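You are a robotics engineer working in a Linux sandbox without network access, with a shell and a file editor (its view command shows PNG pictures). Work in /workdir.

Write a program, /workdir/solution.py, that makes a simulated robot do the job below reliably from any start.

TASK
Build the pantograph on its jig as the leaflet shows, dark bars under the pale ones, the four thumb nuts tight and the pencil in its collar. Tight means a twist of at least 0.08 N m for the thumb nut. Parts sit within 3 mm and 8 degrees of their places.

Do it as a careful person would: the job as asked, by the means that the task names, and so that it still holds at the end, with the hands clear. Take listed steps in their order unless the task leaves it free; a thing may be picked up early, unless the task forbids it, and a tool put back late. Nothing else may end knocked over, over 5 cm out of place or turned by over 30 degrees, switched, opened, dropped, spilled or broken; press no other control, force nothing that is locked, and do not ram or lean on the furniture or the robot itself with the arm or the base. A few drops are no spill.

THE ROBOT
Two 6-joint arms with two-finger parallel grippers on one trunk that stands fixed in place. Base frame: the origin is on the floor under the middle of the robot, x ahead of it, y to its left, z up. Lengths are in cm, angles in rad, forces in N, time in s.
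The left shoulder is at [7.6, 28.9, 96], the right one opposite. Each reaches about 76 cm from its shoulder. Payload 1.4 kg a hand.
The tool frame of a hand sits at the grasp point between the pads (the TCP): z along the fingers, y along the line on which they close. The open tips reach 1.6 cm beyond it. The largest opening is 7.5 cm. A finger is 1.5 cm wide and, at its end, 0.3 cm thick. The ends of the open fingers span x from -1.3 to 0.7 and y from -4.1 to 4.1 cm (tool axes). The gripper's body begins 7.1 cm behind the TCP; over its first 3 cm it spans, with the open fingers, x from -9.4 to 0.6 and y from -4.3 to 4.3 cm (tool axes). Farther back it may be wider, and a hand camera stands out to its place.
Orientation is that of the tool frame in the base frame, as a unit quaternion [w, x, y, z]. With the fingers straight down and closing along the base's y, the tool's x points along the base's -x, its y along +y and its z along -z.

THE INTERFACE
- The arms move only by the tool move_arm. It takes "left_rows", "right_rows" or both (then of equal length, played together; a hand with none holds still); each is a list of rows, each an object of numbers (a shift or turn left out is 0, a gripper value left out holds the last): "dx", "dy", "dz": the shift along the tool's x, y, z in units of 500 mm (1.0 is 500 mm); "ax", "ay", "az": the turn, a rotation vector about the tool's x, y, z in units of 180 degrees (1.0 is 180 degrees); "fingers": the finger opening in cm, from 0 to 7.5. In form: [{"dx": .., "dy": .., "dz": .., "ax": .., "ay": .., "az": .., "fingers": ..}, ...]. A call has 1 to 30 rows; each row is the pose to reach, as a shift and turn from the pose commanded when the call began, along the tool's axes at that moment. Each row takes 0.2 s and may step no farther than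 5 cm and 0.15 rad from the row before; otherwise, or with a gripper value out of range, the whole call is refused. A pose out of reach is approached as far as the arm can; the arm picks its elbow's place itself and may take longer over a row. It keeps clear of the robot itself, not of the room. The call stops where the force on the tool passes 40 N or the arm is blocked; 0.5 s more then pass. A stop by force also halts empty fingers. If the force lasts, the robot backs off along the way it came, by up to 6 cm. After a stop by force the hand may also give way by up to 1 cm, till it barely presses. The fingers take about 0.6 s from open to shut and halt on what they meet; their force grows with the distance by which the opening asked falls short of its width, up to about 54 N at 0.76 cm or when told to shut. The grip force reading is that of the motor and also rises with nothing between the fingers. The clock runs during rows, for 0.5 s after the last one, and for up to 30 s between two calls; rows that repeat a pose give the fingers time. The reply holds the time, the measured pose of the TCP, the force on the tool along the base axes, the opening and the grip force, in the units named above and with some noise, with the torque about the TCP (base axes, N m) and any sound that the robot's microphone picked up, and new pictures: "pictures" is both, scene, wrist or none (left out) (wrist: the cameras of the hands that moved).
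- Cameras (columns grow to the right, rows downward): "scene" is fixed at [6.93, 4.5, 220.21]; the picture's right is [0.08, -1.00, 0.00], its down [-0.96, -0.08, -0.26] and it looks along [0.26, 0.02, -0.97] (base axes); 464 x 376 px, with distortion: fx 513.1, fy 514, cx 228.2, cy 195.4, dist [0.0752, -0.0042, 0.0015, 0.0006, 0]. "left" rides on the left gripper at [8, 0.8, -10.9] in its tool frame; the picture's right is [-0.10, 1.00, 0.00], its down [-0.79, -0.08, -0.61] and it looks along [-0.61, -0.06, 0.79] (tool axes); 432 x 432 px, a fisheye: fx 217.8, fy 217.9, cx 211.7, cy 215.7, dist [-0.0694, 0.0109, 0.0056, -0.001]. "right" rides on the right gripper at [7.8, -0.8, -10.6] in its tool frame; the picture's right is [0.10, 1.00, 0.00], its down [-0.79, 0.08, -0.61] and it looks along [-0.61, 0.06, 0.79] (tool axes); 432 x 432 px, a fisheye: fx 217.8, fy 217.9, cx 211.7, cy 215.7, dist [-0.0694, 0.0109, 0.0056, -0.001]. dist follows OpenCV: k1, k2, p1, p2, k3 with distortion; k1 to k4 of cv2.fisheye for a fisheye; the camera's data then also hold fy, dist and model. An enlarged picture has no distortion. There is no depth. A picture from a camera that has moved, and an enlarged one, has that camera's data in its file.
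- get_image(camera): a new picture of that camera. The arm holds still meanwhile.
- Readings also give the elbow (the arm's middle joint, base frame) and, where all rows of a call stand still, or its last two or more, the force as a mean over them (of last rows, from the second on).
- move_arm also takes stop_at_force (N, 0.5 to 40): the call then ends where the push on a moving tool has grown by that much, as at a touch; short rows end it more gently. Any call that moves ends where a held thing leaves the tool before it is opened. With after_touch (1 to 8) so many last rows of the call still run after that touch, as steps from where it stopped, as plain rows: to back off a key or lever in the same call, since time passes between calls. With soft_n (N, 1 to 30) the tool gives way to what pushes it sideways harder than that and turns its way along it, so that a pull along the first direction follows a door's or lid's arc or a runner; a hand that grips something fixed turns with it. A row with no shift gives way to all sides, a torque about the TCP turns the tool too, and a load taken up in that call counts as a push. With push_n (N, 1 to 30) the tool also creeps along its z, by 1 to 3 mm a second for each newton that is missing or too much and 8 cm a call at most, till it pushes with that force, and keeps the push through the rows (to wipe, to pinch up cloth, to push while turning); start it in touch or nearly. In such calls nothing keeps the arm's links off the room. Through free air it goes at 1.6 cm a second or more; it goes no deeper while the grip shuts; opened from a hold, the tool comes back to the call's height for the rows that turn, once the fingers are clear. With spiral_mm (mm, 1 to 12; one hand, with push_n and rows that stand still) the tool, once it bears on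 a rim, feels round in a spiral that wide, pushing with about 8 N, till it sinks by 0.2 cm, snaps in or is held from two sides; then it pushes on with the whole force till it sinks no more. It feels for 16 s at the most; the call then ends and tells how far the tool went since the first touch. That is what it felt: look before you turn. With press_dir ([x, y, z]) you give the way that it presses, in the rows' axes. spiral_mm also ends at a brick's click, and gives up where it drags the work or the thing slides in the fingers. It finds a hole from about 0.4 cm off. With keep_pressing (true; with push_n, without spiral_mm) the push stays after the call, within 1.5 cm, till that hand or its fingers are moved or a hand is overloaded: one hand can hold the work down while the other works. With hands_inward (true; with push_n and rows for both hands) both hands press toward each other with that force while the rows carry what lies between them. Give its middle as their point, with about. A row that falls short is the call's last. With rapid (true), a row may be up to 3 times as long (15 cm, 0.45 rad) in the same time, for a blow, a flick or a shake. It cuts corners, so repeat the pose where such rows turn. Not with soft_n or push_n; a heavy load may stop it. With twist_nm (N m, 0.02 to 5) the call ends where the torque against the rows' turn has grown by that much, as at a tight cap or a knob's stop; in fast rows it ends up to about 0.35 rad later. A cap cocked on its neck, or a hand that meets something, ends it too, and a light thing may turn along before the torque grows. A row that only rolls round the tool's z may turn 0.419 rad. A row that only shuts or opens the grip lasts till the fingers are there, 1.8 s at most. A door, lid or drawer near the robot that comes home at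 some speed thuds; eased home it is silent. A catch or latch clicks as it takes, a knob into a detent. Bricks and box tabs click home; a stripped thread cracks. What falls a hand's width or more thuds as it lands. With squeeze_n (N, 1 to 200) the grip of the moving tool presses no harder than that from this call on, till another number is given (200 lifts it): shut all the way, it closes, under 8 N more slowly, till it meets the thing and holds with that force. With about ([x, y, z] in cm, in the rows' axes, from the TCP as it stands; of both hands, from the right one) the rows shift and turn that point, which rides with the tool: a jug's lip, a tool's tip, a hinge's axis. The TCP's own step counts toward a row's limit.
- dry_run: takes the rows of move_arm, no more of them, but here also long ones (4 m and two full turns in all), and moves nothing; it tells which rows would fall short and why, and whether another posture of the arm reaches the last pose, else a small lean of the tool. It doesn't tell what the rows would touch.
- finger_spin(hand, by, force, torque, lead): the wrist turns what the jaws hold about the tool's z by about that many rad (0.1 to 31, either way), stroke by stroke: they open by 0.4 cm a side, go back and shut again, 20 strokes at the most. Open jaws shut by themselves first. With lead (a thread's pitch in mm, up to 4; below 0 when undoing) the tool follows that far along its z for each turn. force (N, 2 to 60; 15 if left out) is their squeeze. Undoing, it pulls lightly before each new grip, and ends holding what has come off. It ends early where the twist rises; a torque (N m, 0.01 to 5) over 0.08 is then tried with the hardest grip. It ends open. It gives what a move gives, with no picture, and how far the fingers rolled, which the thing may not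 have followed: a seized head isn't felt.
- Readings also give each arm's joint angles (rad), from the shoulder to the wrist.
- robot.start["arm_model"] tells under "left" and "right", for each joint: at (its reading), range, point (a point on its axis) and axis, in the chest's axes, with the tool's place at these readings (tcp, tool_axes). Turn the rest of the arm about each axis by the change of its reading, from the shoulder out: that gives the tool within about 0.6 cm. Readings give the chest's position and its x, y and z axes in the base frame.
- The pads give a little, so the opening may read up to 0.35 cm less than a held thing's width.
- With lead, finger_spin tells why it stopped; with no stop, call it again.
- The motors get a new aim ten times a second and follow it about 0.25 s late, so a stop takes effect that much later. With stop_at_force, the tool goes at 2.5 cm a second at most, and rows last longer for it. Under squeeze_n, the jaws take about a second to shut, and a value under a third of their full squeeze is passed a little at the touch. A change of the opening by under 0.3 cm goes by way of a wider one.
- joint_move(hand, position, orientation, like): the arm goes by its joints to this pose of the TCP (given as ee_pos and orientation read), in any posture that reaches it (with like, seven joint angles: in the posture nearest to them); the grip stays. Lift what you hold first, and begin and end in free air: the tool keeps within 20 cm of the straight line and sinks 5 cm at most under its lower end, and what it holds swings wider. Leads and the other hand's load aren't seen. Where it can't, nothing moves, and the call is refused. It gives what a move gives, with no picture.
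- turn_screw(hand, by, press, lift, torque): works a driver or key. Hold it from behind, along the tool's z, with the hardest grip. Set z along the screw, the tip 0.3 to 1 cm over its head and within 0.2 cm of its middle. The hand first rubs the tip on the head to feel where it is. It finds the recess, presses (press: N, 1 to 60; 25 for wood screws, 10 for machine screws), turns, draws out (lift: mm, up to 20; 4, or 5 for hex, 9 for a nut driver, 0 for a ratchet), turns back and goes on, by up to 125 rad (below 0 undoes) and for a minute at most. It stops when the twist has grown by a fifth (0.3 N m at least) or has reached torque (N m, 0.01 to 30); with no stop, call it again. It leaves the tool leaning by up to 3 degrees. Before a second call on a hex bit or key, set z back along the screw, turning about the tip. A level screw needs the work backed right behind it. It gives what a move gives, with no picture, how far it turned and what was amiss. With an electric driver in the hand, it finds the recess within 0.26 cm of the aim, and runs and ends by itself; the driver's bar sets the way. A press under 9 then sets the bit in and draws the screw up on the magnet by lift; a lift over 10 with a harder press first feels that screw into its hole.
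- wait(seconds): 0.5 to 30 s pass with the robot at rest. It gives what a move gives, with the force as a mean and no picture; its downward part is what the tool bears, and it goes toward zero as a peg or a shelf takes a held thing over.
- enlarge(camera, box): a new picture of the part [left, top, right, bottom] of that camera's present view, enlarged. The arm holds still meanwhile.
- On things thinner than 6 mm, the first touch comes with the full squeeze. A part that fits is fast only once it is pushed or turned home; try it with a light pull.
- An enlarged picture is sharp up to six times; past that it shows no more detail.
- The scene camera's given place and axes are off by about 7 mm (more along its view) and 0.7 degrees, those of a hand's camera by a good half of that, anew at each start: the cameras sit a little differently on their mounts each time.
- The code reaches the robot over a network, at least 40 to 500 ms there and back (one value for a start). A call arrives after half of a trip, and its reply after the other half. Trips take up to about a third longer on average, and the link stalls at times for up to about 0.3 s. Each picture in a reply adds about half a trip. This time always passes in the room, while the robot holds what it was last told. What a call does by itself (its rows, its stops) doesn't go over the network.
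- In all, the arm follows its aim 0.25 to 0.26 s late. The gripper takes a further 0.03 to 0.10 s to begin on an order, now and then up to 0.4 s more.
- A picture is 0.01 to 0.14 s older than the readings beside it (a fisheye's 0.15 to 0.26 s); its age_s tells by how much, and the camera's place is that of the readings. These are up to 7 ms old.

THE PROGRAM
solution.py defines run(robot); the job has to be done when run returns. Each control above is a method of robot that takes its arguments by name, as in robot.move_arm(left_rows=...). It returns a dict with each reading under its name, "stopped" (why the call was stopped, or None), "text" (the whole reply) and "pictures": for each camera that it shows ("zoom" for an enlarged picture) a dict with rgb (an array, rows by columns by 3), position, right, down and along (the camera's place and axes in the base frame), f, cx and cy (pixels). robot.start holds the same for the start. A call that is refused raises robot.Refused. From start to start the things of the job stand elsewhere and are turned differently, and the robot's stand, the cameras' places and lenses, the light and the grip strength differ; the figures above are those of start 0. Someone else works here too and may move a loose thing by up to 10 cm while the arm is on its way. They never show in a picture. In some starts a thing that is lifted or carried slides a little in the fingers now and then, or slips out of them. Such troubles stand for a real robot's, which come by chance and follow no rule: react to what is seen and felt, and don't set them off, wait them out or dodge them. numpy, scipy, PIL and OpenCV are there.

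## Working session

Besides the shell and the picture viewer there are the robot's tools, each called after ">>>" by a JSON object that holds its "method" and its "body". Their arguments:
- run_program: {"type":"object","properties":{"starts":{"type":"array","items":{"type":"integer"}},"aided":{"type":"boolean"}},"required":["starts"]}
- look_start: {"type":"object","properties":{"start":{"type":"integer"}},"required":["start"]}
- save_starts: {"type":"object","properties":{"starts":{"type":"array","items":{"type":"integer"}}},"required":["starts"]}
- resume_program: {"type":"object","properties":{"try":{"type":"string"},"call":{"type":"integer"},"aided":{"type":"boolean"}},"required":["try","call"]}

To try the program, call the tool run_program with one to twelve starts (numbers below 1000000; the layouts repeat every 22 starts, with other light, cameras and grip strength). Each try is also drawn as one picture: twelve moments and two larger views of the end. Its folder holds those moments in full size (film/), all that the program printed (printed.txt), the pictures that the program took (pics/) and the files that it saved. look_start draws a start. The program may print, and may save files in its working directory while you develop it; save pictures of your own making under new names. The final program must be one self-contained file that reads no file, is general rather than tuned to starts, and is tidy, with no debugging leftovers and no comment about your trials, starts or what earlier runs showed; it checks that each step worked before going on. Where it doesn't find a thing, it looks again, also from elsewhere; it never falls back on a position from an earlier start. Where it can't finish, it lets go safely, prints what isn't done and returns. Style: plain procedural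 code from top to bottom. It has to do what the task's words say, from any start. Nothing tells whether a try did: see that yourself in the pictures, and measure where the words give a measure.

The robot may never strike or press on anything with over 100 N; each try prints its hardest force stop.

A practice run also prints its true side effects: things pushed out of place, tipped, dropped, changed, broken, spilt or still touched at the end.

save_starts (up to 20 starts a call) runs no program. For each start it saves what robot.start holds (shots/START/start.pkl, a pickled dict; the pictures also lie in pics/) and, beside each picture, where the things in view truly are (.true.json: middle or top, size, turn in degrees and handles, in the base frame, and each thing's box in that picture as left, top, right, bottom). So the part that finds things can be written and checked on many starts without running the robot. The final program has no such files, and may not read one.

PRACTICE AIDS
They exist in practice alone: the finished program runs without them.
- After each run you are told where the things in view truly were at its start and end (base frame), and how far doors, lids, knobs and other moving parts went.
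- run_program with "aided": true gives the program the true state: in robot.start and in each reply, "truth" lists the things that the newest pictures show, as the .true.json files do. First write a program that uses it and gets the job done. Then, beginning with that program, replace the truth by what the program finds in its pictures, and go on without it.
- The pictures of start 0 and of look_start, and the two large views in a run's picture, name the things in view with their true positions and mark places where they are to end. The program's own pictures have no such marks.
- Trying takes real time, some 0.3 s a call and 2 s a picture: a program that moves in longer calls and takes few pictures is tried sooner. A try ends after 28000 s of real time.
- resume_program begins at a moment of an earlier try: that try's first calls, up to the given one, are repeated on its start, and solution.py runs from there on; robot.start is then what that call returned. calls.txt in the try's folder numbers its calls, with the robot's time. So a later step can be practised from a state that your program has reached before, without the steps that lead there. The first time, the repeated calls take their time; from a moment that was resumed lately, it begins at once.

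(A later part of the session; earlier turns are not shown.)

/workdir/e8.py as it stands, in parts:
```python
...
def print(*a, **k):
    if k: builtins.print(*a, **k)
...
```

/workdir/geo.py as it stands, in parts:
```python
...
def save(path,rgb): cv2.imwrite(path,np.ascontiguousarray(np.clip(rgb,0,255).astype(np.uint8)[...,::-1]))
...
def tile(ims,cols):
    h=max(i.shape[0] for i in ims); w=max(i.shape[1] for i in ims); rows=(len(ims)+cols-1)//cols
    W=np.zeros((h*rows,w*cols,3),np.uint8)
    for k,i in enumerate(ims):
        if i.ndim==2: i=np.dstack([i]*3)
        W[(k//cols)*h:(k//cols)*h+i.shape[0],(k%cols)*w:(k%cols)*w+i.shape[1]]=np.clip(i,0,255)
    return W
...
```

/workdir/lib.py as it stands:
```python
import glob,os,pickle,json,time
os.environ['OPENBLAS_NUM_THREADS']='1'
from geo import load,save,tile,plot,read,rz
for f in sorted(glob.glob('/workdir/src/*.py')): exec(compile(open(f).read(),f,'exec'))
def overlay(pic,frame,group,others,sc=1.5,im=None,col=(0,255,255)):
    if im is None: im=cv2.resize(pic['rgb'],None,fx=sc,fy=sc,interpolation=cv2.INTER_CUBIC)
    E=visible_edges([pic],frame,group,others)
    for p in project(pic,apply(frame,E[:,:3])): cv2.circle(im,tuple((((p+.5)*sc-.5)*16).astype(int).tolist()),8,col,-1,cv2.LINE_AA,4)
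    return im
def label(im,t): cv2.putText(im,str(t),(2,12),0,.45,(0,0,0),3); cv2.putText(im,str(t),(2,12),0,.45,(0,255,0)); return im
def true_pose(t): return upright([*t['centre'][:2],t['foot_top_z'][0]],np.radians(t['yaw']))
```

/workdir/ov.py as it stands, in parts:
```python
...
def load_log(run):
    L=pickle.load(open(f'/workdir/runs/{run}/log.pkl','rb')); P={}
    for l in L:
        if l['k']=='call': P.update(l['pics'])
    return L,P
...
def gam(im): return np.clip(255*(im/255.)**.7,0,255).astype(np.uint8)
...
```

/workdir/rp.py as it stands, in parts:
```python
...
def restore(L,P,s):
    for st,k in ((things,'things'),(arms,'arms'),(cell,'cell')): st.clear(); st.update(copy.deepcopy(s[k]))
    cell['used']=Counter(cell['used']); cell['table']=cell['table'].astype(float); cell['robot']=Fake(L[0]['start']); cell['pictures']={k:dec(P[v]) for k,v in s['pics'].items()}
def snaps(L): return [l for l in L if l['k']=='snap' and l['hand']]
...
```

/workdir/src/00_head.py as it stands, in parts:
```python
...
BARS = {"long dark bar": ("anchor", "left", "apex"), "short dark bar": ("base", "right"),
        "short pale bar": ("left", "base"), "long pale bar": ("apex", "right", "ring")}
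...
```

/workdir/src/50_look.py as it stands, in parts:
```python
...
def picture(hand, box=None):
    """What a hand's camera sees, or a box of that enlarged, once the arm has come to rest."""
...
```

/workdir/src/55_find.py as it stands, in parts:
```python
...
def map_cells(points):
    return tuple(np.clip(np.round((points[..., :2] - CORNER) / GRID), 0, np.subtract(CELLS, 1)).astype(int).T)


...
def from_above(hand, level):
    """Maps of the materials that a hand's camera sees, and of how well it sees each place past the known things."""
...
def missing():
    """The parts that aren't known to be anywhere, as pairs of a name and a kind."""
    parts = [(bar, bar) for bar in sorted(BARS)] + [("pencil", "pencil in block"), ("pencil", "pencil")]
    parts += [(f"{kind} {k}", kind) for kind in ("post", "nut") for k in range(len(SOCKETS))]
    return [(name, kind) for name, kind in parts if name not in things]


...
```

```bash
cd /workdir && python3 t41.py 022; for s in 133 135 139 141 144 145 147; do echo == $s; grep -E "TROUBLE|Traceback|Error|DRAG" runs/022_start$s/say.txt | cut -c1-170 | tail -7; done
```

```text
132 147 post 2 z9 -> [-1 -2] z0.0 t0: id0 P OK
132 567 nut 1 z11 -> [-1  1] z0.0 t0: id0 P
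132 591 nut 3 z12 -> [-3  0] z0.0 t0: id0 P OK
132 704 pencil z19 -> [1 2] z1.8 t90: id90 P> P OK
133 86 post 2 z11 -> [-5 -7] z0.0 t0: id0
135 218 long dark bar z11 -> [3 2] z2.0 t0: id3 P OK
135 288 short dark bar z11 -> [4 3] z2.0 t180: id0 P T( doesn't go in) T( doesn't go in) P T( doesn't go in) T(s out of reach) T( nothing moved)
139 214 long dark bar z11 -> [5 0] z2.0 t0: id1 P OK
139 295 short dark bar z12 -> [ 2 10] z-0.1 t170: id0 id2 P T(n't be reached) T(d where it lay) id2 id7 P T(n't be reached) T(d where it lay) id2 id2 P T(n't be reached) 
141 217 long dark bar z11 -> [2 8] z2.0 t0: T( is to be seen) T( is to be seen)
142 78 post 3 z10 -> [-1 -6] z2.0 t0: id0 P OK
142 668 nut 2 z11 -> [-5 -2] z2.0 t180: id180 P> P T(s out of reach) T(s out of reach) T(s out of reach) P
142 725 nut 0 z12 -> [-2 -6] z0.0 t0: T(s out of reach) T(s out of reach) P> P> P P>
142 821 nut 1 z13 -> [ 8 -7] z1.6 t90: id0 id90 P P> P T( doesn't go in) T( doesn't go in) P T(e measured one)
144 77 post 1 z8 -> [3 0] z2.0 t90: id90 P> P P
144 155 post 0 z9 -> [-6 -4] z0.0 t90: id90 P
144 183 post 2 z9 -> [ 0 -7] z0.0 t90: id90 P> P P> P> T(s out of reach) P> T(s out of reach) P> T(s out of reach) P> T(s out of reach)
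145 206 long dark bar z12 -> [2 9] z2.0 t0: T( is to be seen) T( is to be seen) T( is to be seen)
146 299 short dark bar z11 -> [6 1] z2.0 t0: id1 P OK
146 417 long pale bar z6 -> [2 2] z1.4 t0: id0 P> P OK
146 515 nut 1 z12 -> [ 1 -5] z1.6 t90: id90 P> T(t where it was) id0 P
146 568 nut 2 z12 -> [ 2 -2] z4.8 t0: P P
146 769 nut 3 z11 -> [26 -3] z4.0 t178: id0 id180 P> P P
146 849 nut 0 z12 -> [ 7 -6] z0.0 t0: id0 P T(taken this way) P OK
146 959 pencil z17 -> [-5  2] z-0.2 t90: id90 P> T(e measured one) P T(d where it lay) id90 P> P T(s out of reach)
147 224 long dark bar z10 -> [  4 -24] z9.2 t0: id0 P OK
147 297 short dark bar z11 -> [ 5 14] z2.0 t0: T( is to be seen) T( is to be seen) T( is to be seen)
153 75 post 3 z12 -> [2 2] z0.0 t90: id90 P
153 98 post 1 z9 -> [ 1 16] z5.8 t1: id0 P T(t where it was) id90 P OK
153 205 post 2 z9 -> [-6 -7] z0.0 t90: id90 P> P OK
153 787 nut 2 z14 -> [ 1 -7] z-0.4 t90: id90 P
153 808 nut 1 z11 -> [ 4 -7] z2.0 t0: id0 P OK
153 996 nut 3 z11 -> [1 1] z0.0 t0: id0 P OK
172 257 long dark bar z11 -> [4 7] z1.4 t0: id1 id0 P OK
172 420 short pale bar z11 -> [0 1] z4.2 t0: T( is to be seen) id0 P OK
172 539 long pale bar z8 -> [4 6] z0.7 t4: id4 P> P T(t where it was) id0 P OK
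172 647 nut 1 z11 -> [-6  1] z-0.4 t90: id90 P
172 673 nut 2 z13 -> [-3 -4] z2.0 t0: id0 P OK
172 879 nut 0 z11 -> [0 0] z0.0 t0: id0 P OK
== 133
[86 151s] TROUBLE inj
[96 168s] Traceback (most recent call last):
ValueError: max() iterable argument is empty
== 135
[218 328s] TROUBLE inj
[288 421s] TROUBLE inj
[448 660s] TROUBLE short dark bar doesn't go in
[585 877s] TROUBLE short dark bar doesn't go in
[740 1110s] TROUBLE short dark bar doesn't go in
[750 1130s] TROUBLE a pose is out of reach
[751 1131s] TROUBLE it found no way there; nothing moved
== 139
[295 482s] TROUBLE inj
[325 549s] TROUBLE short dark bar can't be reached
[325 549s] TROUBLE short dark bar couldn't be gripped where it lay
[345 587s] TROUBLE short dark bar can't be reached
[345 587s] TROUBLE short dark bar couldn't be gripped where it lay
[381 662s] TROUBLE short dark bar can't be reached
[381 662s] TROUBLE short dark bar couldn't be gripped where it lay
== 141
[185 286s] TROUBLE long dark bar isn't where it was
[217 333s] TROUBLE inj
[256 448s] TROUBLE no long dark bar is to be seen
[277 502s] TROUBLE no long dark bar is to be seen
== 144
[77 155s] TROUBLE inj
[155 313s] TROUBLE inj
[183 379s] TROUBLE inj
[280 598s] TROUBLE a pose is out of reach
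[289 624s] TROUBLE a pose is out of reach
[298 650s] TROUBLE a pose is out of reach
[307 675s] TROUBLE a pose is out of reach
== 145
[206 358s] TROUBLE inj
[242 469s] TROUBLE no long dark bar is to be seen
[261 514s] TROUBLE no long dark bar is to be seen
[280 560s] TROUBLE no long dark bar is to be seen
== 147
[57 100s] DRAG pushed to 68.34662565551137
[74 151s] DRAG back ([72.7, -18.4], [74.0, 75.4], 59.0, 0) ([71.5, -18.1], [73.6, 76.5], 86.0, 90)
[224 405s] TROUBLE inj
[297 502s] TROUBLE inj
[333 600s] TROUBLE no short dark bar is to be seen
[353 650s] TROUBLE no short dark bar is to be seen
[373 700s] TROUBLE no short dark bar is to be seen
```

```bash
cd /workdir && tail -22 runs/022_start133/say.txt | cut -c1-200; echo; grep -E "NOTE|STOPPED|PLAN|TROUBLE" runs/022_start144/say.txt | cut -c1-330 | tail -14; echo; grep -E "NOTE|STOPPED" runs/022_start{135,142,146}/say.txt | cut -c1-330 | grep -v "sound" | tail -20
```

```text
    ~~~^^^^^^^^^^^^^^^^^^^^^^^^^^^^^^^^^^^^^^^^^^^^^^^^^^^^^^^^^^^^^^^^
  File "solution.py", line 1909, in <genexpr>
    any(attempt(clear_hands) and attempt(take_stock) for _ in range(2))
                                 ~~~~~~~^^^^^^^^^^^^
  File "solution.py", line 1853, in attempt
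    action(*arguments)
    ~~~~~~^^^^^^^^^^^^
  File "solution.py", line 1842, in take_stock
    search(cell.pop("last seen"), lambda: not missing())
    ~~~~~~^^^^^^^^^^^^^^^^^^^^^^^^^^^^^^^^^^^^^^^^^^^^^^
  File "solution.py", line 1220, in search
    discover(hand)
    ~~~~~~~~^^^^^^
  File "solution.py", line 1182, in discover
    if not name or not identify(hand, name, kind, place, yaw):
                       ~~~~~~~~^^^^^^^^^^^^^^^^^^^^^^^^^^^^^^
  File "solution.py", line 1987, in identify
    if not ok: LOG.append(max((m[1] for m in ms), key=lambda l: l['met']))
                          ~~~^^^^^^^^^^^^^^^^^^^^^^^^^^^^^^^^^^^^^^^^^^^^
ValueError: max() iterable argument is empty

[96 168s] wall 300.12225437164307 cpu 40.145185449

[224 468s] PLAN ('post', ('left',)) ('post 1', 'right', 47) 6.3 tilt 50.0 [-0.965 -0.     2.672] None
[258 541s] PLAN ('post', ('right',)) ('post 0', 'right', 44) 13.9 tilt 0.0 [-1.115 -0.     1.9  ] [33.65   1.126 74.785  1.584  0.914 -1.584]
[278 582s] PLAN ('post', ('right',)) ('post 0', 'left', 14) 5.7 tilt 32.0 [-1.065  0.     2.564] [37.     0.    74.     0.     0.     0.785]
[280 598s] NOTE ['left hand out of reach, approached as far as the arm can: row 22 (row 22: joint 4 at its end (1 is at the shoulder); short by 2.5 cm and 0.122 rad)']
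[280 598s] TROUBLE a pose is out of reach
[287 609s] PLAN ('post', ('right',)) ('post 0', 'left', 14) 7.2 tilt 32.0 [-1.065  0.     2.564] [37.     0.    74.     0.     0.     0.785]
[289 624s] NOTE ['left hand out of reach, approached as far as the arm can: row 21 (row 21: joint 4 at its end (1 is at the shoulder); short by 0.9 cm and 0.035 rad)']
[289 624s] TROUBLE a pose is out of reach
[296 635s] PLAN ('post', ('right',)) ('post 0', 'left', 14) 8.7 tilt 32.0 [-1.065  0.     2.564] [37.     0.    74.     0.     0.     0.785]
[298 650s] NOTE ['left hand out of reach, approached as far as the arm can: row 21 (row 21: joint 4 at its end (1 is at the shoulder); short by 1.0 cm and 0.035 rad)']
[298 650s] TROUBLE a pose is out of reach
[305 661s] PLAN ('post', ('right',)) ('post 0', 'left', 14) 10.2 tilt 32.0 [-1.065  0.     2.564] [37.     0.    74.     0.     0.     0.785]
[307 675s] NOTE ['left hand out of reach, approached as far as the arm can: row 21 (row 21: joint 4 at its end (1 is at the shoulder); short by 1.0 cm and 0.035 rad)']
[307 675s] TROUBLE a pose is out of reach

runs/022_start135/say.txt:[750 1130s] NOTE ['left hand out of reach, approached as far as the arm can: row 16 (row 16: the arm would meet the other arm; short by 0.8 cm and 0.035 rad)']
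runs/022_start142/say.txt:[463 702s] STOPPED move_arm stopped in row 8 (right hand): the held thing left the tool; the commanded pose is now the measured one
runs/022_start142/say.txt:[635 1142s] STOPPED move_arm stopped in row 13 (right hand): the torque grew by the amount asked; the commanded pose is now the measured one
runs/022_start142/say.txt:[705 1347s] NOTE ['left hand out of reach, approached as far as the arm can: row 6 (row 6: joint 4 at its end (1 is at the shoulder); short by 2.8 cm and 0.0 rad)']
runs/022_start142/say.txt:[707 1349s] NOTE ['left hand out of reach, approached as far as the arm can: row 2 (row 2: joint 4 at its end (1 is at the shoulder); short by 3.1 cm and 0.0 rad)']
runs/022_start142/say.txt:[709 1352s] NOTE ['left hand out of reach, approached as far as the arm can: row 2 (row 2: joint 4 at its end (1 is at the shoulder); short by 3.0 cm and 0.0 rad)']
runs/022_start142/say.txt:[710 1382s] NOTE ['left hand out of reach, approached as far as the arm can: row 1 (row 1: joint 4 at its end (1 is at the shoulder); short by 0.9 cm and 0.0 rad)']
runs/022_start142/say.txt:[724 1404s] NOTE ['left hand out of reach, approached as far as the arm can: row 1 (row 1: joint 4 at its end (1 is at the shoulder); short by 0.9 cm and 0.0 rad)']
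runs/022_start142/say.txt:[729 1413s] NOTE ['left hand out of reach, approached as far as the arm can: row 2 (row 2: joint 4 at its end (1 is at the shoulder); short by 2.1 cm and 0.0 rad)']
runs/022_start142/say.txt:[731 1415s] NOTE ['left hand out of reach, approached as far as the arm can: row 1 (row 1: joint 4 at its end (1 is at the shoulder); short by 0.6 cm and 0.0 rad)']
runs/022_start142/say.txt:[1153 2293s] STOPPED move_arm stopped in row 13 (left hand): the held thing left the tool; the commanded pose is now the measured one
runs/022_start146/say.txt:[739 1291s] STOPPED move_arm stopped in row 7 (right hand): the torque grew by the amount asked; the commanded pose is now the measured one
runs/022_start146/say.txt:[977 1777s] STOPPED move_arm stopped in row 6 (right hand): the force on the tool passed its limit at 40 N (the readings are from after the stop); the commanded pose is now the measured one
runs/022_start146/say.txt:[1043 1906s] NOTE ['left hand out of reach, approached as far as the arm can: row 10 (row 10: joint 4 at its end (1 is at the shoulder); short by 0.9 cm and 0.035 rad)']
```

```bash
cd /workdir && cat rp.py sy.sh && cat > t50.py <<'EOF'
from rp import *
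for r,ns in (('022_start144',(277,279,280,289)),('022_start142',(703,704,705,706,707,709,710,724,729)),('022_start146',(1041,1042,1043)),('022_start135',(746,747,748,749,750,751))):
    L,P=load_log(r)
    if r.endswith('144'): print(L[0]['start']['arm_model']['left']['range'])
    for l in L:
        if l['k']=='call' and l['n'] in ns and 'left_ee_pos' in l['r']: print(r[-3:],l['n'],l['name'],l['kw'].get('left_rows'),l['r']['left_ee_pos'],l['r']['left_joint angles'],l['r']['right_ee_pos'])
EOF
python3 t50.py
```

```text
from ov import *
import copy
class Fake:
    def __init__(s,start): s.start=start
def restore(L,P,s):
    for st,k in ((things,'things'),(arms,'arms'),(cell,'cell')): st.clear(); st.update(copy.deepcopy(s[k]))
    cell['used']=Counter(cell['used']); cell['table']=cell['table'].astype(float); cell['robot']=Fake(L[0]['start']); cell['pictures']={k:dec(P[v]) for k,v in s['pics'].items()}
def snaps(L): return [l for l in L if l['k']=='snap' and l['hand']]
def truths(L): return [t for l in L if l['k']=='call' for t in l['r'].get('truth',[])]+L[0]['start']['truth']
#!/bin/bash
# sy.sh run from to [pattern]
awk -v a=$2 -v b=$3 '{n=substr($1,2)+0; if(n>=a&&n<=b) print}' /workdir/runs/$1/say.txt | grep -E "${4:-.}" | sed 's/  */ /g; s/\[ /[/g; s/ \]/]/g; s/\b0\././g' | cut -c1-${W:-190}
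[[-2.58309, 3.01942], [-1.53589, 2.05949], [0.0, 0.0], [0.03491, 3.05433], [-1.53589, 1.53589], [0.03491, 3.10669], [-2.05949, 2.05949]]
144 279 move_arm None [23.6, 40.45, 95.52] [-0.501, -0.098, 0.0, 2.016, 1.211, 1.581, -0.112] [23.41, -39.7, 95.64]
144 280 move_arm 30 [30.09, 7.75, 96.08] [1.031, 0.541, 0.0, 1.382, 1.513, 1.963, -0.791] [23.39, -39.69, 95.63]
144 289 move_arm 30 [29.38, 6.4, 95.6] [1.079, 0.567, 0.0, 1.368, 1.513, 1.974, -0.806] [23.54, -39.43, 95.6]
142 705 move_arm 29 [27.39, 14.38, 93.02] [0.965, 0.546, 0.0, 1.618, 1.513, 1.979, -0.539] [23.74, -39.57, 96.03]
142 706 joint_move None [27.35, 14.36, 92.98] [0.965, 0.548, 0.0, 1.618, 1.513, 1.979, -0.538] [23.74, -39.57, 96.03]
142 707 move_arm 25 [27.48, 14.33, 93.07] [0.963, 0.546, 0.0, 1.613, 1.513, 1.979, -0.539] [23.74, -39.57, 96.03]
142 709 move_arm 25 [27.49, 14.33, 93.09] [0.963, 0.546, 0.0, 1.613, 1.513, 1.979, -0.539] [23.74, -39.57, 96.03]
142 710 move_arm 25 [27.75, 14.3, 93.4] [0.956, 0.541, 0.0, 1.602, 1.518, 1.981, -0.545] [23.73, -39.57, 96.04]
142 724 move_arm 24 [28.0, 14.27, 94.02] [0.953, 0.52, 0.0, 1.595, 1.52, 1.986, -0.548] [43.86, -34.49, 78.1]
142 729 move_arm 24 [28.03, 14.27, 94.07] [0.953, 0.518, 0.0, 1.595, 1.52, 1.988, -0.55] [44.4, -28.43, 91.83]
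146 1041 move_arm None [25.33, 40.36, 95.8] [-0.463, -0.091, 0.0, 1.991, 1.176, 1.588, -0.08] [22.97, -39.75, 95.46]
146 1042 move_arm None [25.33, 40.36, 95.8] [-0.463, -0.091, 0.0, 1.991, 1.176, 1.588, -0.08] [22.98, -39.78, 95.47]
146 1043 move_arm 18 [32.73, 18.97, 94.89] [0.136, 0.485, 0.0, 1.506, 1.496, 1.26, 0.562] [22.99, -39.79, 95.48]
135 750 move_arm 26 [37.69, 8.37, 95.72] [0.607, 0.389, 0.0, 1.433, 1.108, 1.484, -0.417] [34.41, -7.41, 94.61]
135 751 move_arm 2 [37.72, 8.37, 95.72] [0.609, 0.389, 0.0, 1.433, 1.108, 1.487, -0.421] [34.38, -7.44, 94.61]
```

```bash
cd /workdir && for s in 141:217:260 145:206:245 147:297:335; do IFS=: read a b c <<<$s; echo == $a; W=150 ./sy.sh 022_start$a $b $c "ident|ends|TROUBLE"|head -12; done; cat t45.py; cat ov.py
```

```text
== 141
[217 333s] TROUBLE inj
[256 448s] TROUBLE no long dark bar is to be seen
== 145
[206 358s] TROUBLE inj
[242 469s] TROUBLE no long dark bar is to be seen
== 147
[297 502s] TROUBLE inj
[333 600s] TROUBLE no short dark bar is to be seen
# eyelet search offline
from rp import *
ims=[]
for a in sys.argv[1:]:
    r,n=a.split(':'); L,P=load_log('018_start'+r)
    for s in [s for s in snaps(L) if s['n']>int(n)][:4]:
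        restore(L,P,s); hand=s['hand']; name=([n for n,k in missing() if k in BARS]+[0])[0]
        if not name: break
        lens=picture(hand); zs=[p for k,p in cell['pictures'].items()]
        zz=[dec(P[k]) for k in P if 'zoom' in k and s['n']<int(k.split('_')[0])<=s['n']+1 and 'pale' not in name or r=='105' and k=='456_zoom']
        def close_up(*a): return zz
        import lib; lib.close_up=close_up
        tr=[t for l in L if l['k']=='call' and int(n)+2<l['n']<int(n)+60 for t in l['r'].get('truth',[]) if name in t['name']][0]
        e=patches(hand,'eyelet'); c=patches(hand,name); out=[]
        for pl,y in c:
            if identify(hand,name,name,pl,y): T=where(name); out=(T[:3,3].round(1),np.degrees([yaw_of(T),np.pi-lean(T)]).round(),round(match(hand,name,[lens])[0],2)); break
        print(r,s['n'],name,len(e),len(c),out,tr['centre'],tr['yaw'],tr['tilt'])
        if len(ims)<99:
            things.pop(name,None); m,w=from_above(hand,77); j=map_cells(where('jig')[:3,3]); im=(m['eyelet']*(w>0))[max(j[0]-80,0):j[0]+80,j[1]-100:j[1]+100]
            m3=np.dstack([m['eyelet']*(w>0)]*2+[np.maximum(m['eyelet'],.4*(w<.4))]); m3=(m3*255).astype(np.uint8)
            for pl,_ in e: cv2.circle(m3,tuple(map(int,map_cells(pl)[::-1])),6,(255,0,0),1)
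            ims.append(m3[max(j[0]-80,0):j[0]+80,j[1]-100:j[1]+100])
save('/workdir/tmp/a.png',tile(ims,4))
# python3 ov.py run cols scale n1 n2 ... (n or n:name ; prefix r = raw)
from lib import *
import sys
def load_log(run):
    L=pickle.load(open(f'/workdir/runs/{run}/log.pkl','rb')); P={}
    for l in L:
        if l['k']=='call': P.update(l['pics'])
    return L,P
def dec(p): return dict(p,rgb=cv2.imdecode(p['rgb'],1))
def shp(kind,op): return hand_shape(round(op,2)) if kind=='hand' else SHAPES[kind]
def parts(l): return [(shp(*l['scene'][l['name']][:2]),pose())],[(shp(k,o),T) for n,(k,o,T) in l['scene'].items() if n!=l['name']]
def gam(im): return np.clip(255*(im/255.)**.7,0,255).astype(np.uint8)
if __name__=='__main__':
    cols=int(sys.argv[2]); sc=float(sys.argv[3]); ims=[]; L,P=load_log(sys.argv[1])
    for a in sys.argv[4:]:
        if 'start' in a: L,P=load_log(a); continue
        raw=a[0]=='r'; n,_,nm=a.lstrip('r').partition(':'); n=int(n)
        ls=[l for l in L if l['k']=='obs' and l['n']==n and nm in l['name']]
        if raw or not ls:
            for k in P:
                if k.split('_')[0]==str(n): ims.append(label(cv2.resize(gam(dec(P[k])['rgb']),None,fx=sc,fy=sc,interpolation=cv2.INTER_CUBIC if sc>1 else cv2.INTER_AREA),k))
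            continue
        l=ls[-1]; p=dec(P[l['pics'][-1]]); g,o=parts(l); p['rgb']=gam(p['rgb'])
        ims.append(label(overlay(p,l['found'],g,o,sc),f"{n} {l['name']} {l['met']:.2f}"))
    save('/workdir/tmp/a.png',tile(ims,cols))
```

```bash
cd /workdir && cat > t51.py <<'EOF'
from rp import *
ims=[]
for a in sys.argv[1:]:
    r,n=a.split(':'); L,P=load_log('022_start'+r)
    for s in [s for s in snaps(L) if s['n']>int(n)][0:3:2]:
        restore(L,P,s); hand=s['hand']; name=([n for n,k in missing() if k in BARS]+[0])[0]
        tr=[t for l in L if l['k']=='call' and int(n)+2<l['n']<int(n)+60 for t in l['r'].get('truth',[]) if name in t['name']][0]
        m,w=from_above(hand,75.6); j=map_cells(np.array(tr['centre']))
        m3=(np.dstack([m['dark'],m['wood']*.6,m['table']*.6])*(0.3+.7*(w>0))[...,None]*255).astype(np.uint8)[j[0]-72:j[0]+72,j[1]-72:j[1]+72][::-1,::-1]
        ims+=[cv2.resize(gam(picture(hand)['rgb']),(360,360)),cv2.resize(m3,(360,360))]
save('/workdir/tmp/a.png',tile(ims,4))
EOF
python3 t51.py 141:217 145:206 147:297
```

```text
(no output)
```

View /workdir/tmp/a.png

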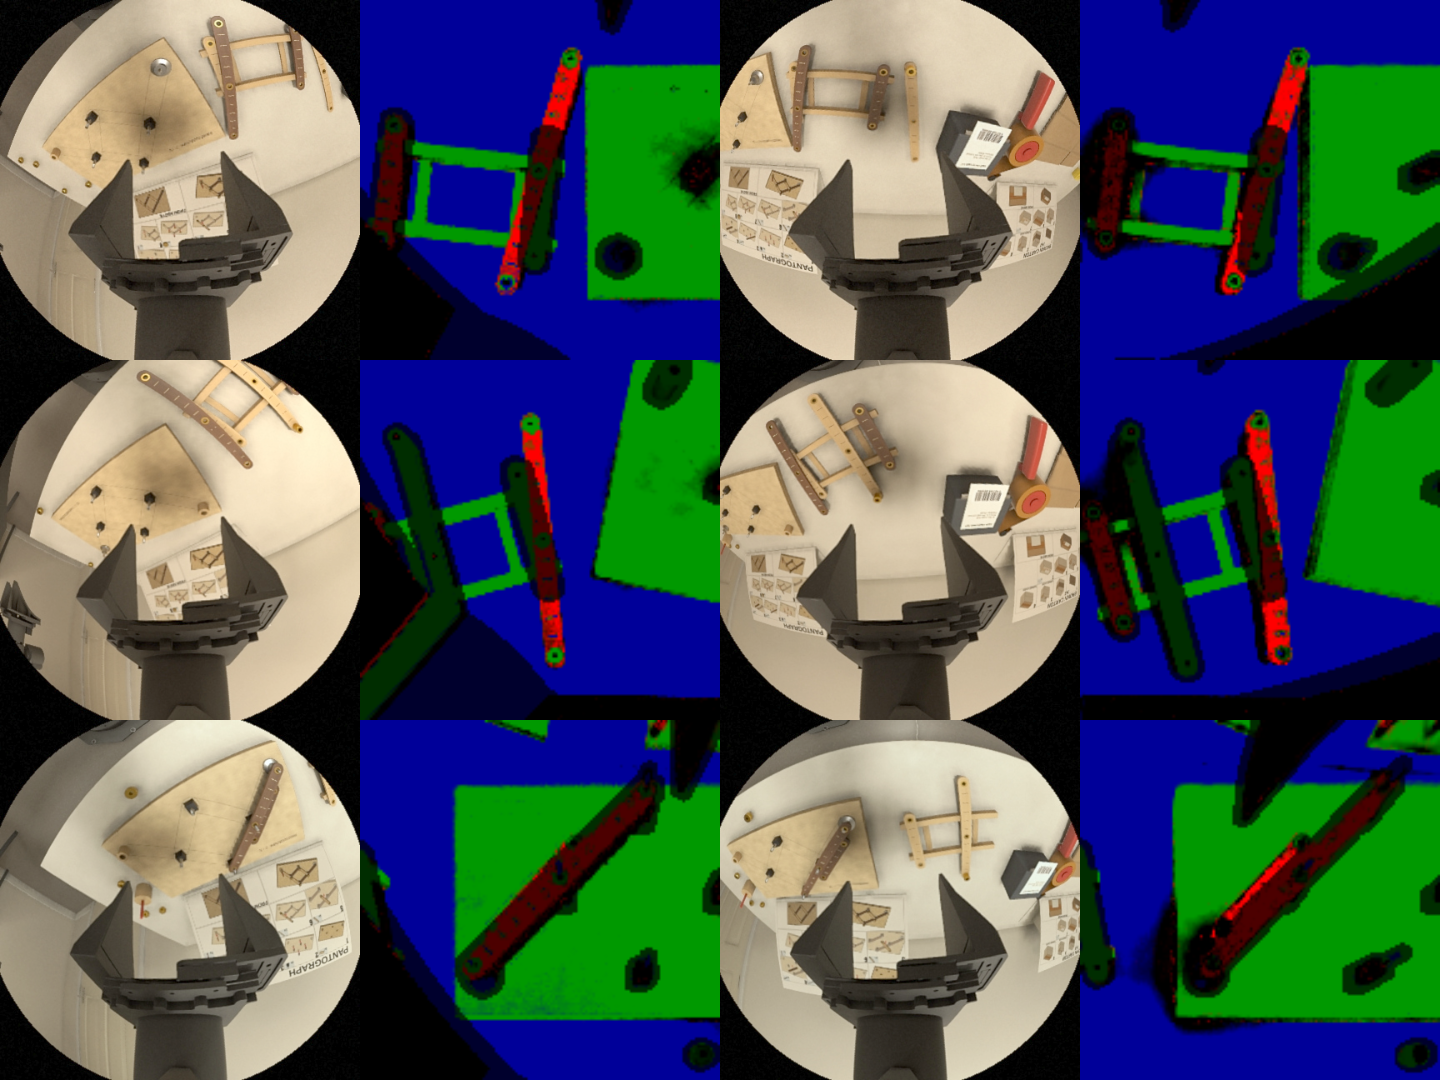

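```bash
cd /workdir && W=210 ./sy.sh 022_start135 288 380 "ident|ends|TROUBLE|PLAN|lowered|stage|sunk|short dark" | head -40; W=170 ./sy.sh 022_start139 296 345 "ident|ends|PLAN"
```

```text
[288 421s] INJECT short dark bar 18 21 [35.465 -6.831 84.939]
[288 421s] TROUBLE inj
[303 443s] obs r short dark bar met [.59] d [.38 -.1 -.12] [.1 .1 -4.4] chi 1.1 at [38.92 -3.7 75.88]
[303 443s] ident r short dark bar | short dark bar True [39.8 -3.5 75.6] [.59] [38.9 -3.7 75.9] [128. .] ([39.5, -3.6], [76.0, 76.6], -52.0, 180)
[305 443s] ends short dark bar 2 [.58 .33 .34]
[305 443s] PLAN ('short dark bar', ('base', 'right')) ('short dark bar', 'left', 11) .3 tilt 8.0 [2.693 -. 1.721] None
[309 456s] obs l short dark bar met [.52 .53 .53] d [-.08 -.02 -.03] [-. -.3 .1] chi 1.8 at [38.96 -3.64 75.89]
[311 456s] ends short dark bar 2 [.42 .14 .14]
[314 459s] obs l short dark bar met [.49 .49 .49] d [.07 .04 .05] [-.1 . -.1] chi 1.4 at [38.93 -3.64 75.9]
[317 462s] obs l short dark bar met [.5 .5 .47] d [-.01 -.02 .03] [. .1 .] chi .8 at [38.93 -3.63 75.9]
[322 468s] obs l short dark bar met [.46 .46 .45] d [-.08 .03 -.03] [-. .4 -.5] chi 1.2 at [38.76 -3.46 78.25]
[325 472s] obs l short dark bar met [.5 .5 .5] d [-.01 -. -.] [-. -.1 .1] chi .5 at [36.53 -6.74 83.18]
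[331 476s] obs l short dark bar met [.48 .49 .49] d [-.01 -.01 -.] [-.1 . .1] chi 1.0 at [36.82 -7.17 80.34]
[341 493s] lowered (0, 0) [-.039 .03 -.129 .002 .008 -.] lag [-.1 1.2 .2 .3 -.2 -.3] F [-.9, 1.2, 2.7] w 1.87
[342 495s] stage 1.0 [.73 1.99] lag [-.2 1. 1.8 -2.5 -.4 -.3] F [1.2, -1.2, 8.7] w 1.87
[343 500s] sunk 1.0 [.74 1.96] lag [-.2 2.1 1.8 -2.3 -.3 -.2] F [1.1, -.2, 8.5] w 1.87 ([37.4, -7.5], [79.7, 80.4], -46.0, 180)
[346 503s] obs l short dark bar met [.5 .51 .51] d [-.01 -. .01] [. .1 .2] chi 1.6 at [36.52 -6.9 82.8]
[352 508s] obs l short dark bar met [.46 .47 .47] d [. -.01 -.] [.1 . .1] chi 1.5 at [36.61 -7.19 80.11]
[364 528s] lowered (-.05, 0) [-.024 -.022 -.117 .004 .002 -.001] lag [-.1 1.1 .2 -.3 .3 .3] F [-1.7, 2.3, 1.7] w 1.87
[365 530s] stage 1.0 [.68 1.98] lag [.1 1. 1.7 -2.5 .2 -.3] F [3.1, -2.9, 7.7] w 1.87
[366 535s] sunk 1.0 [.72 1.95] lag [.1 2.2 1.5 -2.1 .2 -.3] F [2.0, -2.5, 10.6] w 1.87 ([37.4, -7.4], [79.7, 80.3], -46.0, 180)
[369 538s] obs l short dark bar met [.49 .49 .49] d [. -. .] [. -.1 .1] chi 1.4 at [36.38 -6.78 82.45]
[375 543s] obs l short dark bar met [.48 .48 .48] d [-.01 -. -.01] [. . .1] chi .9 at [36.94 -7.42 80.27]
[308 508s] ident l short dark bar | short dark bar False [46.2 22.8 75.6] [.4 .37 .37] ([48.1, 21.8], [73.9, 76.1], -57.0, 170)
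[312 519s] ident r pencil | pencil in block True [62. -27.2 80.5] [.87] [63.7 -27.7 74.] [7. .] ([64.4, -27.7], [74.5, 83.0], 78.0, 1)
[316 529s] ident l short dark bar | short dark bar False [47. 22. 75.6] [.42 .37 .35] ([48.1, 21.8], [73.9, 76.1], -57.0, 170)
[323 549s] ident l short dark bar | short dark bar True [46.2 22.5 75.6] [.48 .48 .4] [48.9 21.7 72.8] [118. 2.] ([48.1, 21.8], [73.9, 76.1], -57.0, 170)
[325 549s] ends short dark bar 2 [.45 .28 .25]
[325 549s] PLAN ('short dark bar', ('base', 'right')) ('short dark bar', 'left', 0) inf tilt 2.0 [-.1 . 1.66] None
[336 574s] ident l short dark bar | short dark bar False [47. 21.8 75.6] [.44 .43 .39] ([48.1, 21.8], [73.9, 76.1], -57.0, 170)
[337 574s] ident l short pale bar | short pale bar True [38.8 21.2 75.6] [.64 .64 .61] [38.7 21.2 75.3] [177. 2.] ([39.7, 21.2], [75.4, 76.0], -3.0, 0)
[339 574s] ends short pale bar 2 [.7 .31 .29]
[343 587s] ident r short dark bar | short dark bar True [47.5 20.2 75.6] [.51 .48 .47] [48.5 24.4 72.5] [124. 7.] ([48.1, 21.8], [73.9, 76.1], -57.0, 170)
[345 587s] ends short dark bar 2 [.58 .45 .44]
[345 587s] PLAN ('short dark bar', ('base', 'right')) ('short dark bar', 'left', 0) inf tilt 7.0 [-.1 . 1.66] None
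```

```bash
cd /workdir && cat src/20_shapes.py
```

```text
# ---------------------------------------------------------------- shapes
# A shape is a list of convex solids and a table of points along its edges. A row of the table holds
# the point, the edge's direction, the normals and colours of the faces left and right of it, the
# length that the point stands for, the width of a printed line (else 0) and how true the edge is.

CREASE = -1.0    # the width of an edge whose sides differ by the light alone, in no known way


def shaded(colour, normal):
    return colour + (normal[2] - 1) * np.array([0.30, 0.34, 0.40])


def edge_points(a, b, normals, colours, step, width=0.0, slack=0.015):
    a, b = np.array(a, float), np.array(b, float)
    count = max(1, int(round(norm(b - a) / step)))
    points = a + (b - a) * (np.arange(count)[:, None] + 0.5) / count
    rest = np.r_[unit(b - a), normals[0], normals[1], colours[0], colours[1], norm(b - a) / count, width, slack]
    return np.c_[points, np.tile(rest, (count, 1))]


def solid(corners, colour, step=0.15, slack=0.015, matt=True, where=None):
    """The convex hull of some corners; where(points) picks the edge points that are to be used."""
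    corners = np.array(corners, float)
    hull = ConvexHull(corners)
    normals = hull.equations[:, :3]
    table = []
    for face, (triangle, neighbours) in enumerate(zip(hull.simplices, hull.neighbors)):
        for k, other in enumerate(neighbours):
            if other > face and normals[face] @ normals[other] < 0.9999:
                a, b = corners[triangle[k - 2]], corners[triangle[k - 1]]
                if (b - a) @ np.cross(normals[face], normals[other]) < 0:
                    a, b = b, a
                pair = normals[[face, other]]
                table.append(edge_points(a, b, pair, [shaded(colour, n) if matt else colour for n in pair],
                                         step, slack=slack))
    table = np.vstack(table)
    middle = corners.mean(0)
    body = dict(planes=np.unique(hull.equations.round(5), axis=0), colour=colour, middle=middle,
                radius=norm(corners - middle, axis=1).max(), corners=corners)
    return [body], table if where is None else table[where(table[:, :3])]


def mark(line, inner, outer, step=0.15, width=0.0, normal=(0, 0, 1), slack=0.01):
    """A line on a surface, with one colour to its left (or, with a width, on it) and one beside."""
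    return [], np.vstack([edge_points(a, b, (normal, normal), (inner, outer), step, width, slack)
                          for a, b in zip(line[:-1], line[1:])])


def shape(*pieces):
    return dict(solids=[s for solids, _ in pieces for s in solids], edges=np.vstack([e for _, e in pieces]))


def circle(radius, z, middle=(0, 0), count=24):
    angles = np.linspace(0, 2 * np.pi, count + 1)
    radius /= np.cos(np.pi / count)
    return np.c_[middle[0] + radius * np.cos(angles), middle[1] + radius * np.sin(angles), np.full(count + 1, z)]


def turned(profile, middle=(0, 0), count=24):
    return np.vstack([circle(radius, z, middle, count)[:-1] for radius, z in profile])


def box(xs, ys, zs):
    return list(itertools.product(xs, ys, zs))


def jig_shape():
    anchor, ring = POINTS["anchor"], POINTS["ring"]
    pieces = [solid(box((-18.48, 18.48), (-11.47, 11.47), (0.15, BOARD - 0.02)), WOOD, 0.5, 0.05,
                    where=lambda p: p[:, 2] > 1.9),
              solid(turned([(1.6, BOARD), (1.6, 2.35), (0.9, 2.58)], anchor), STEEL, 0.4, 0.05, False),
              solid(turned([(0.9, 2.5), (0.9, 3.6)], anchor), STEEL, 0.4, 0.05, False),
              solid(turned([(0.28, 3.6), (0.28, 4.72), (0.18, 4.9)], anchor, 16), STEEL, 0.2, 0.03, False),
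              solid(turned([(1.2, BOARD), (1.2, 4.18)], ring), WOOD, 0.3, 0.03),
              mark(circle(0.63, 4.18, ring), WOOD - 0.8, WOOD, slack=0.02)]
    pieces[0][0][0]["hollows"] = 0.6
    for names in BARS.values():
        a, b = POINTS[names[0]], POINTS[names[-1]]
        end = apply(upright((0, 0, 0), np.arctan2(*(a - b)[::-1]) - np.pi / 2), circle(1.393, 0))[:13]
        outline = np.r_[[*a, BOARD] + end, [*b, BOARD] - end, [*a, BOARD] + end[:1]]
        pieces.append(mark(outline, WOOD - 0.6, WOOD, 0.4, 0.035))
    for name in SOCKETS:
        for k in range(4):
            T = upright([*POINTS[name], BOARD], k * np.pi / 2)
            chamfer = T[:3, :3] @ unit([-1, 0, 0.75])
            pieces.append(mark(apply(T, [[0.85, -0.7, -0.2], [0.85, 0.7, -0.2]]), WOOD - 0.45, WOOD, 0.2,
                               normal=chamfer, slack=0.04))
            pieces.append(mark(apply(T, [[1, -0.8, 0], [1, 0.8, 0]]), WOOD - 0.45, WOOD, 0.2,
                               normal=-chamfer, slack=0.015))
    return shape(*pieces)


def post_shape(sheen=0.0):
    """From as low as a hand's camera sees what the hand holds, the block's top has a sheen."""
    return shape(solid(box((-0.785, 0.785), (-0.785, 0.785), (0.015, BLOCK - 0.015)), BLACK + sheen, matt=sheen > 0),
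                 solid(turned([(0.3, BLOCK), (0.3, 3.5), (0.275, 4.38), (0.18, STUD)], count=16), STEEL,
                       0.1, 0.02, False))


def nut_shape():
    return shape(solid(turned([(1.0, 0.5), (1.09, 0.6), (1.09, 1.29), (1.0, NUT)], count=36), BRASS, 0.2, 0.035, False),
                 solid(turned([(0.7, 0), (0.7, 0.5)]), BRASS, 0.2, 0.03, False),
                 mark(circle(1.0, NUT, count=36), BRASS - 0.2, BRASS, width=CREASE),
                 mark(circle(0.33, NUT), BRASS - 0.2, BRASS, width=CREASE, slack=0.005),
                 *[mark(circle(radius, 0), BRASS - 0.4, BRASS, width=CREASE, normal=(0, 0, -1)) for radius in (0.33, 0.7)])


def bar_shape(name):
    holes = (np.arange(len(BARS[name])) - (len(BARS[name]) - 1) / 2) * PITCH
    colour, ink = (DARK_WOOD, WOOD) if "dark" in name else (WOOD, WOOD - 0.45)
    ends = [turned([(0.99, 0.01), (0.99, BAR - 0.01)], (x, 0)) for x in (holes[0] - 0.25, holes[-1] + 0.25)]
    pieces = [solid(np.vstack(ends), colour, 0.3, 0.025)]
    for x, point in zip(holes, BARS[name]):
        if point == "ring":
            pieces += [solid(turned([(0.8, BAR), (0.8, 1.97)], (x, 0)), BRASS, matt=False),
                       mark(circle(0.41, 2.0, (x, 0), 16), BRASS - 0.4, BRASS, width=CREASE)]
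        else:
            pieces += [mark(circle(0.6, BAR, (x, 0)), BRASS - 0.4, BRASS, width=CREASE),
                       mark(circle(0.35, BAR, (x, 0), 16), BRASS - 0.4, BRASS, width=CREASE, slack=0.02)]
    for k in range(6 * (len(holes) - 1)):
        if k % 6:
            x = holes[0] + k * PITCH / 6
            pieces.append(mark([[x, -0.45, BAR], [x, 0.45, BAR]], ink, colour, width=0.07))
    return shape(*pieces)


@functools.cache
def hand_shape(opening):
    """The fingers and the gripper's body, in the tool frame."""
    pieces = [solid(box((-9, 0.6), (-4.8, 4.8), (-9, -6.3)), BLACK, where=lambda p: p[:, 2] > 0),
              solid(box((-7.5, -1), (-3, 3), (-19, -9)), BLACK, where=lambda p: p[:, 2] > 0)]
    # Sections of a finger: z, front, back, inner face, outer face at the front and at the back.
    cuts = [(1.6, 0.5, -0.74, 0.01, 0.24, 0.24), (1.52, 0.6, -0.8, 0.015, 0.275, 0.24),
            (-1.22, 0.6, -3.28, 0.135, 0.77, 0.5), (-4.0, 0.6, -5.8, 0.258, 1.94, 0.7),
            (-6.3, 0.6, -9.4, 0.26, 2.6, 1.0)]
    for side in (-1, 1):
        for part in (cuts[:3], cuts[2:4], cuts[3:]):
            corners = [(x, side * (y + opening / 2), z) for z, front, back, inner, thick, thin in part
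                       for x, y in ((front, inner), (front, thick), (back, inner), (back, thin))]
            pieces.append(solid(corners, BLACK, 0.1, matt=False,
                                where=lambda p: (p[:, 2] > -3.9) & (p[:, 0] > -4)))
    return shape(*pieces)


def pencil_shape(foot):
    return shape(solid(turned([(0.375, foot + 1.2), (0.375, foot + PENCIL)], count=16), RED, matt=False),
                 solid(turned([(0.03, foot), (0.37, foot + 1.2)], count=16), WOOD, slack=0.05))


def block_shape(*contents):
    return shape(solid(turned([(2.19, 0), (2.19, 3.98)], count=36), WOOD, 0.3, 0.03),
                 *[(form["solids"], form["edges"]) for form in contents])


SHAPES = {"jig": jig_shape(), "post": post_shape(), "held post": post_shape(0.3), "nut": nut_shape(),
          "pencil": pencil_shape(0), "block": block_shape(), "pencil in block": block_shape(pencil_shape(0.5)),
          **{name: bar_shape(name) for name in BARS}}

# The poses in which a part rests on a level surface: upright, on its side (along x), aslant and upside down.
RESTS = {"post": [pose(), twist([-1.3, 0, 0.785, 0, np.pi / 2, 0])],
         "nut": [pose(), twist([-0.95, 0, 1.1, 0, np.pi / 2, 0]), twist([-0.8, 0, 0.587, 0, 0.995, 0]),
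                 twist([0, 0, NUT, 0, np.pi, 0])],
         "pencil": [twist([-4.8, 0, 0.375, 0, np.pi / 2, 0])],
         **{kind: [pose()] for kind in ("jig", "pencil in block", *BARS)}}
```

```bash
cd /workdir && python3 ov.py 022_start135 3 0.6 r303 r309 325:dark 022_start139 r308 r316 r323
```

```text
(no output)
```

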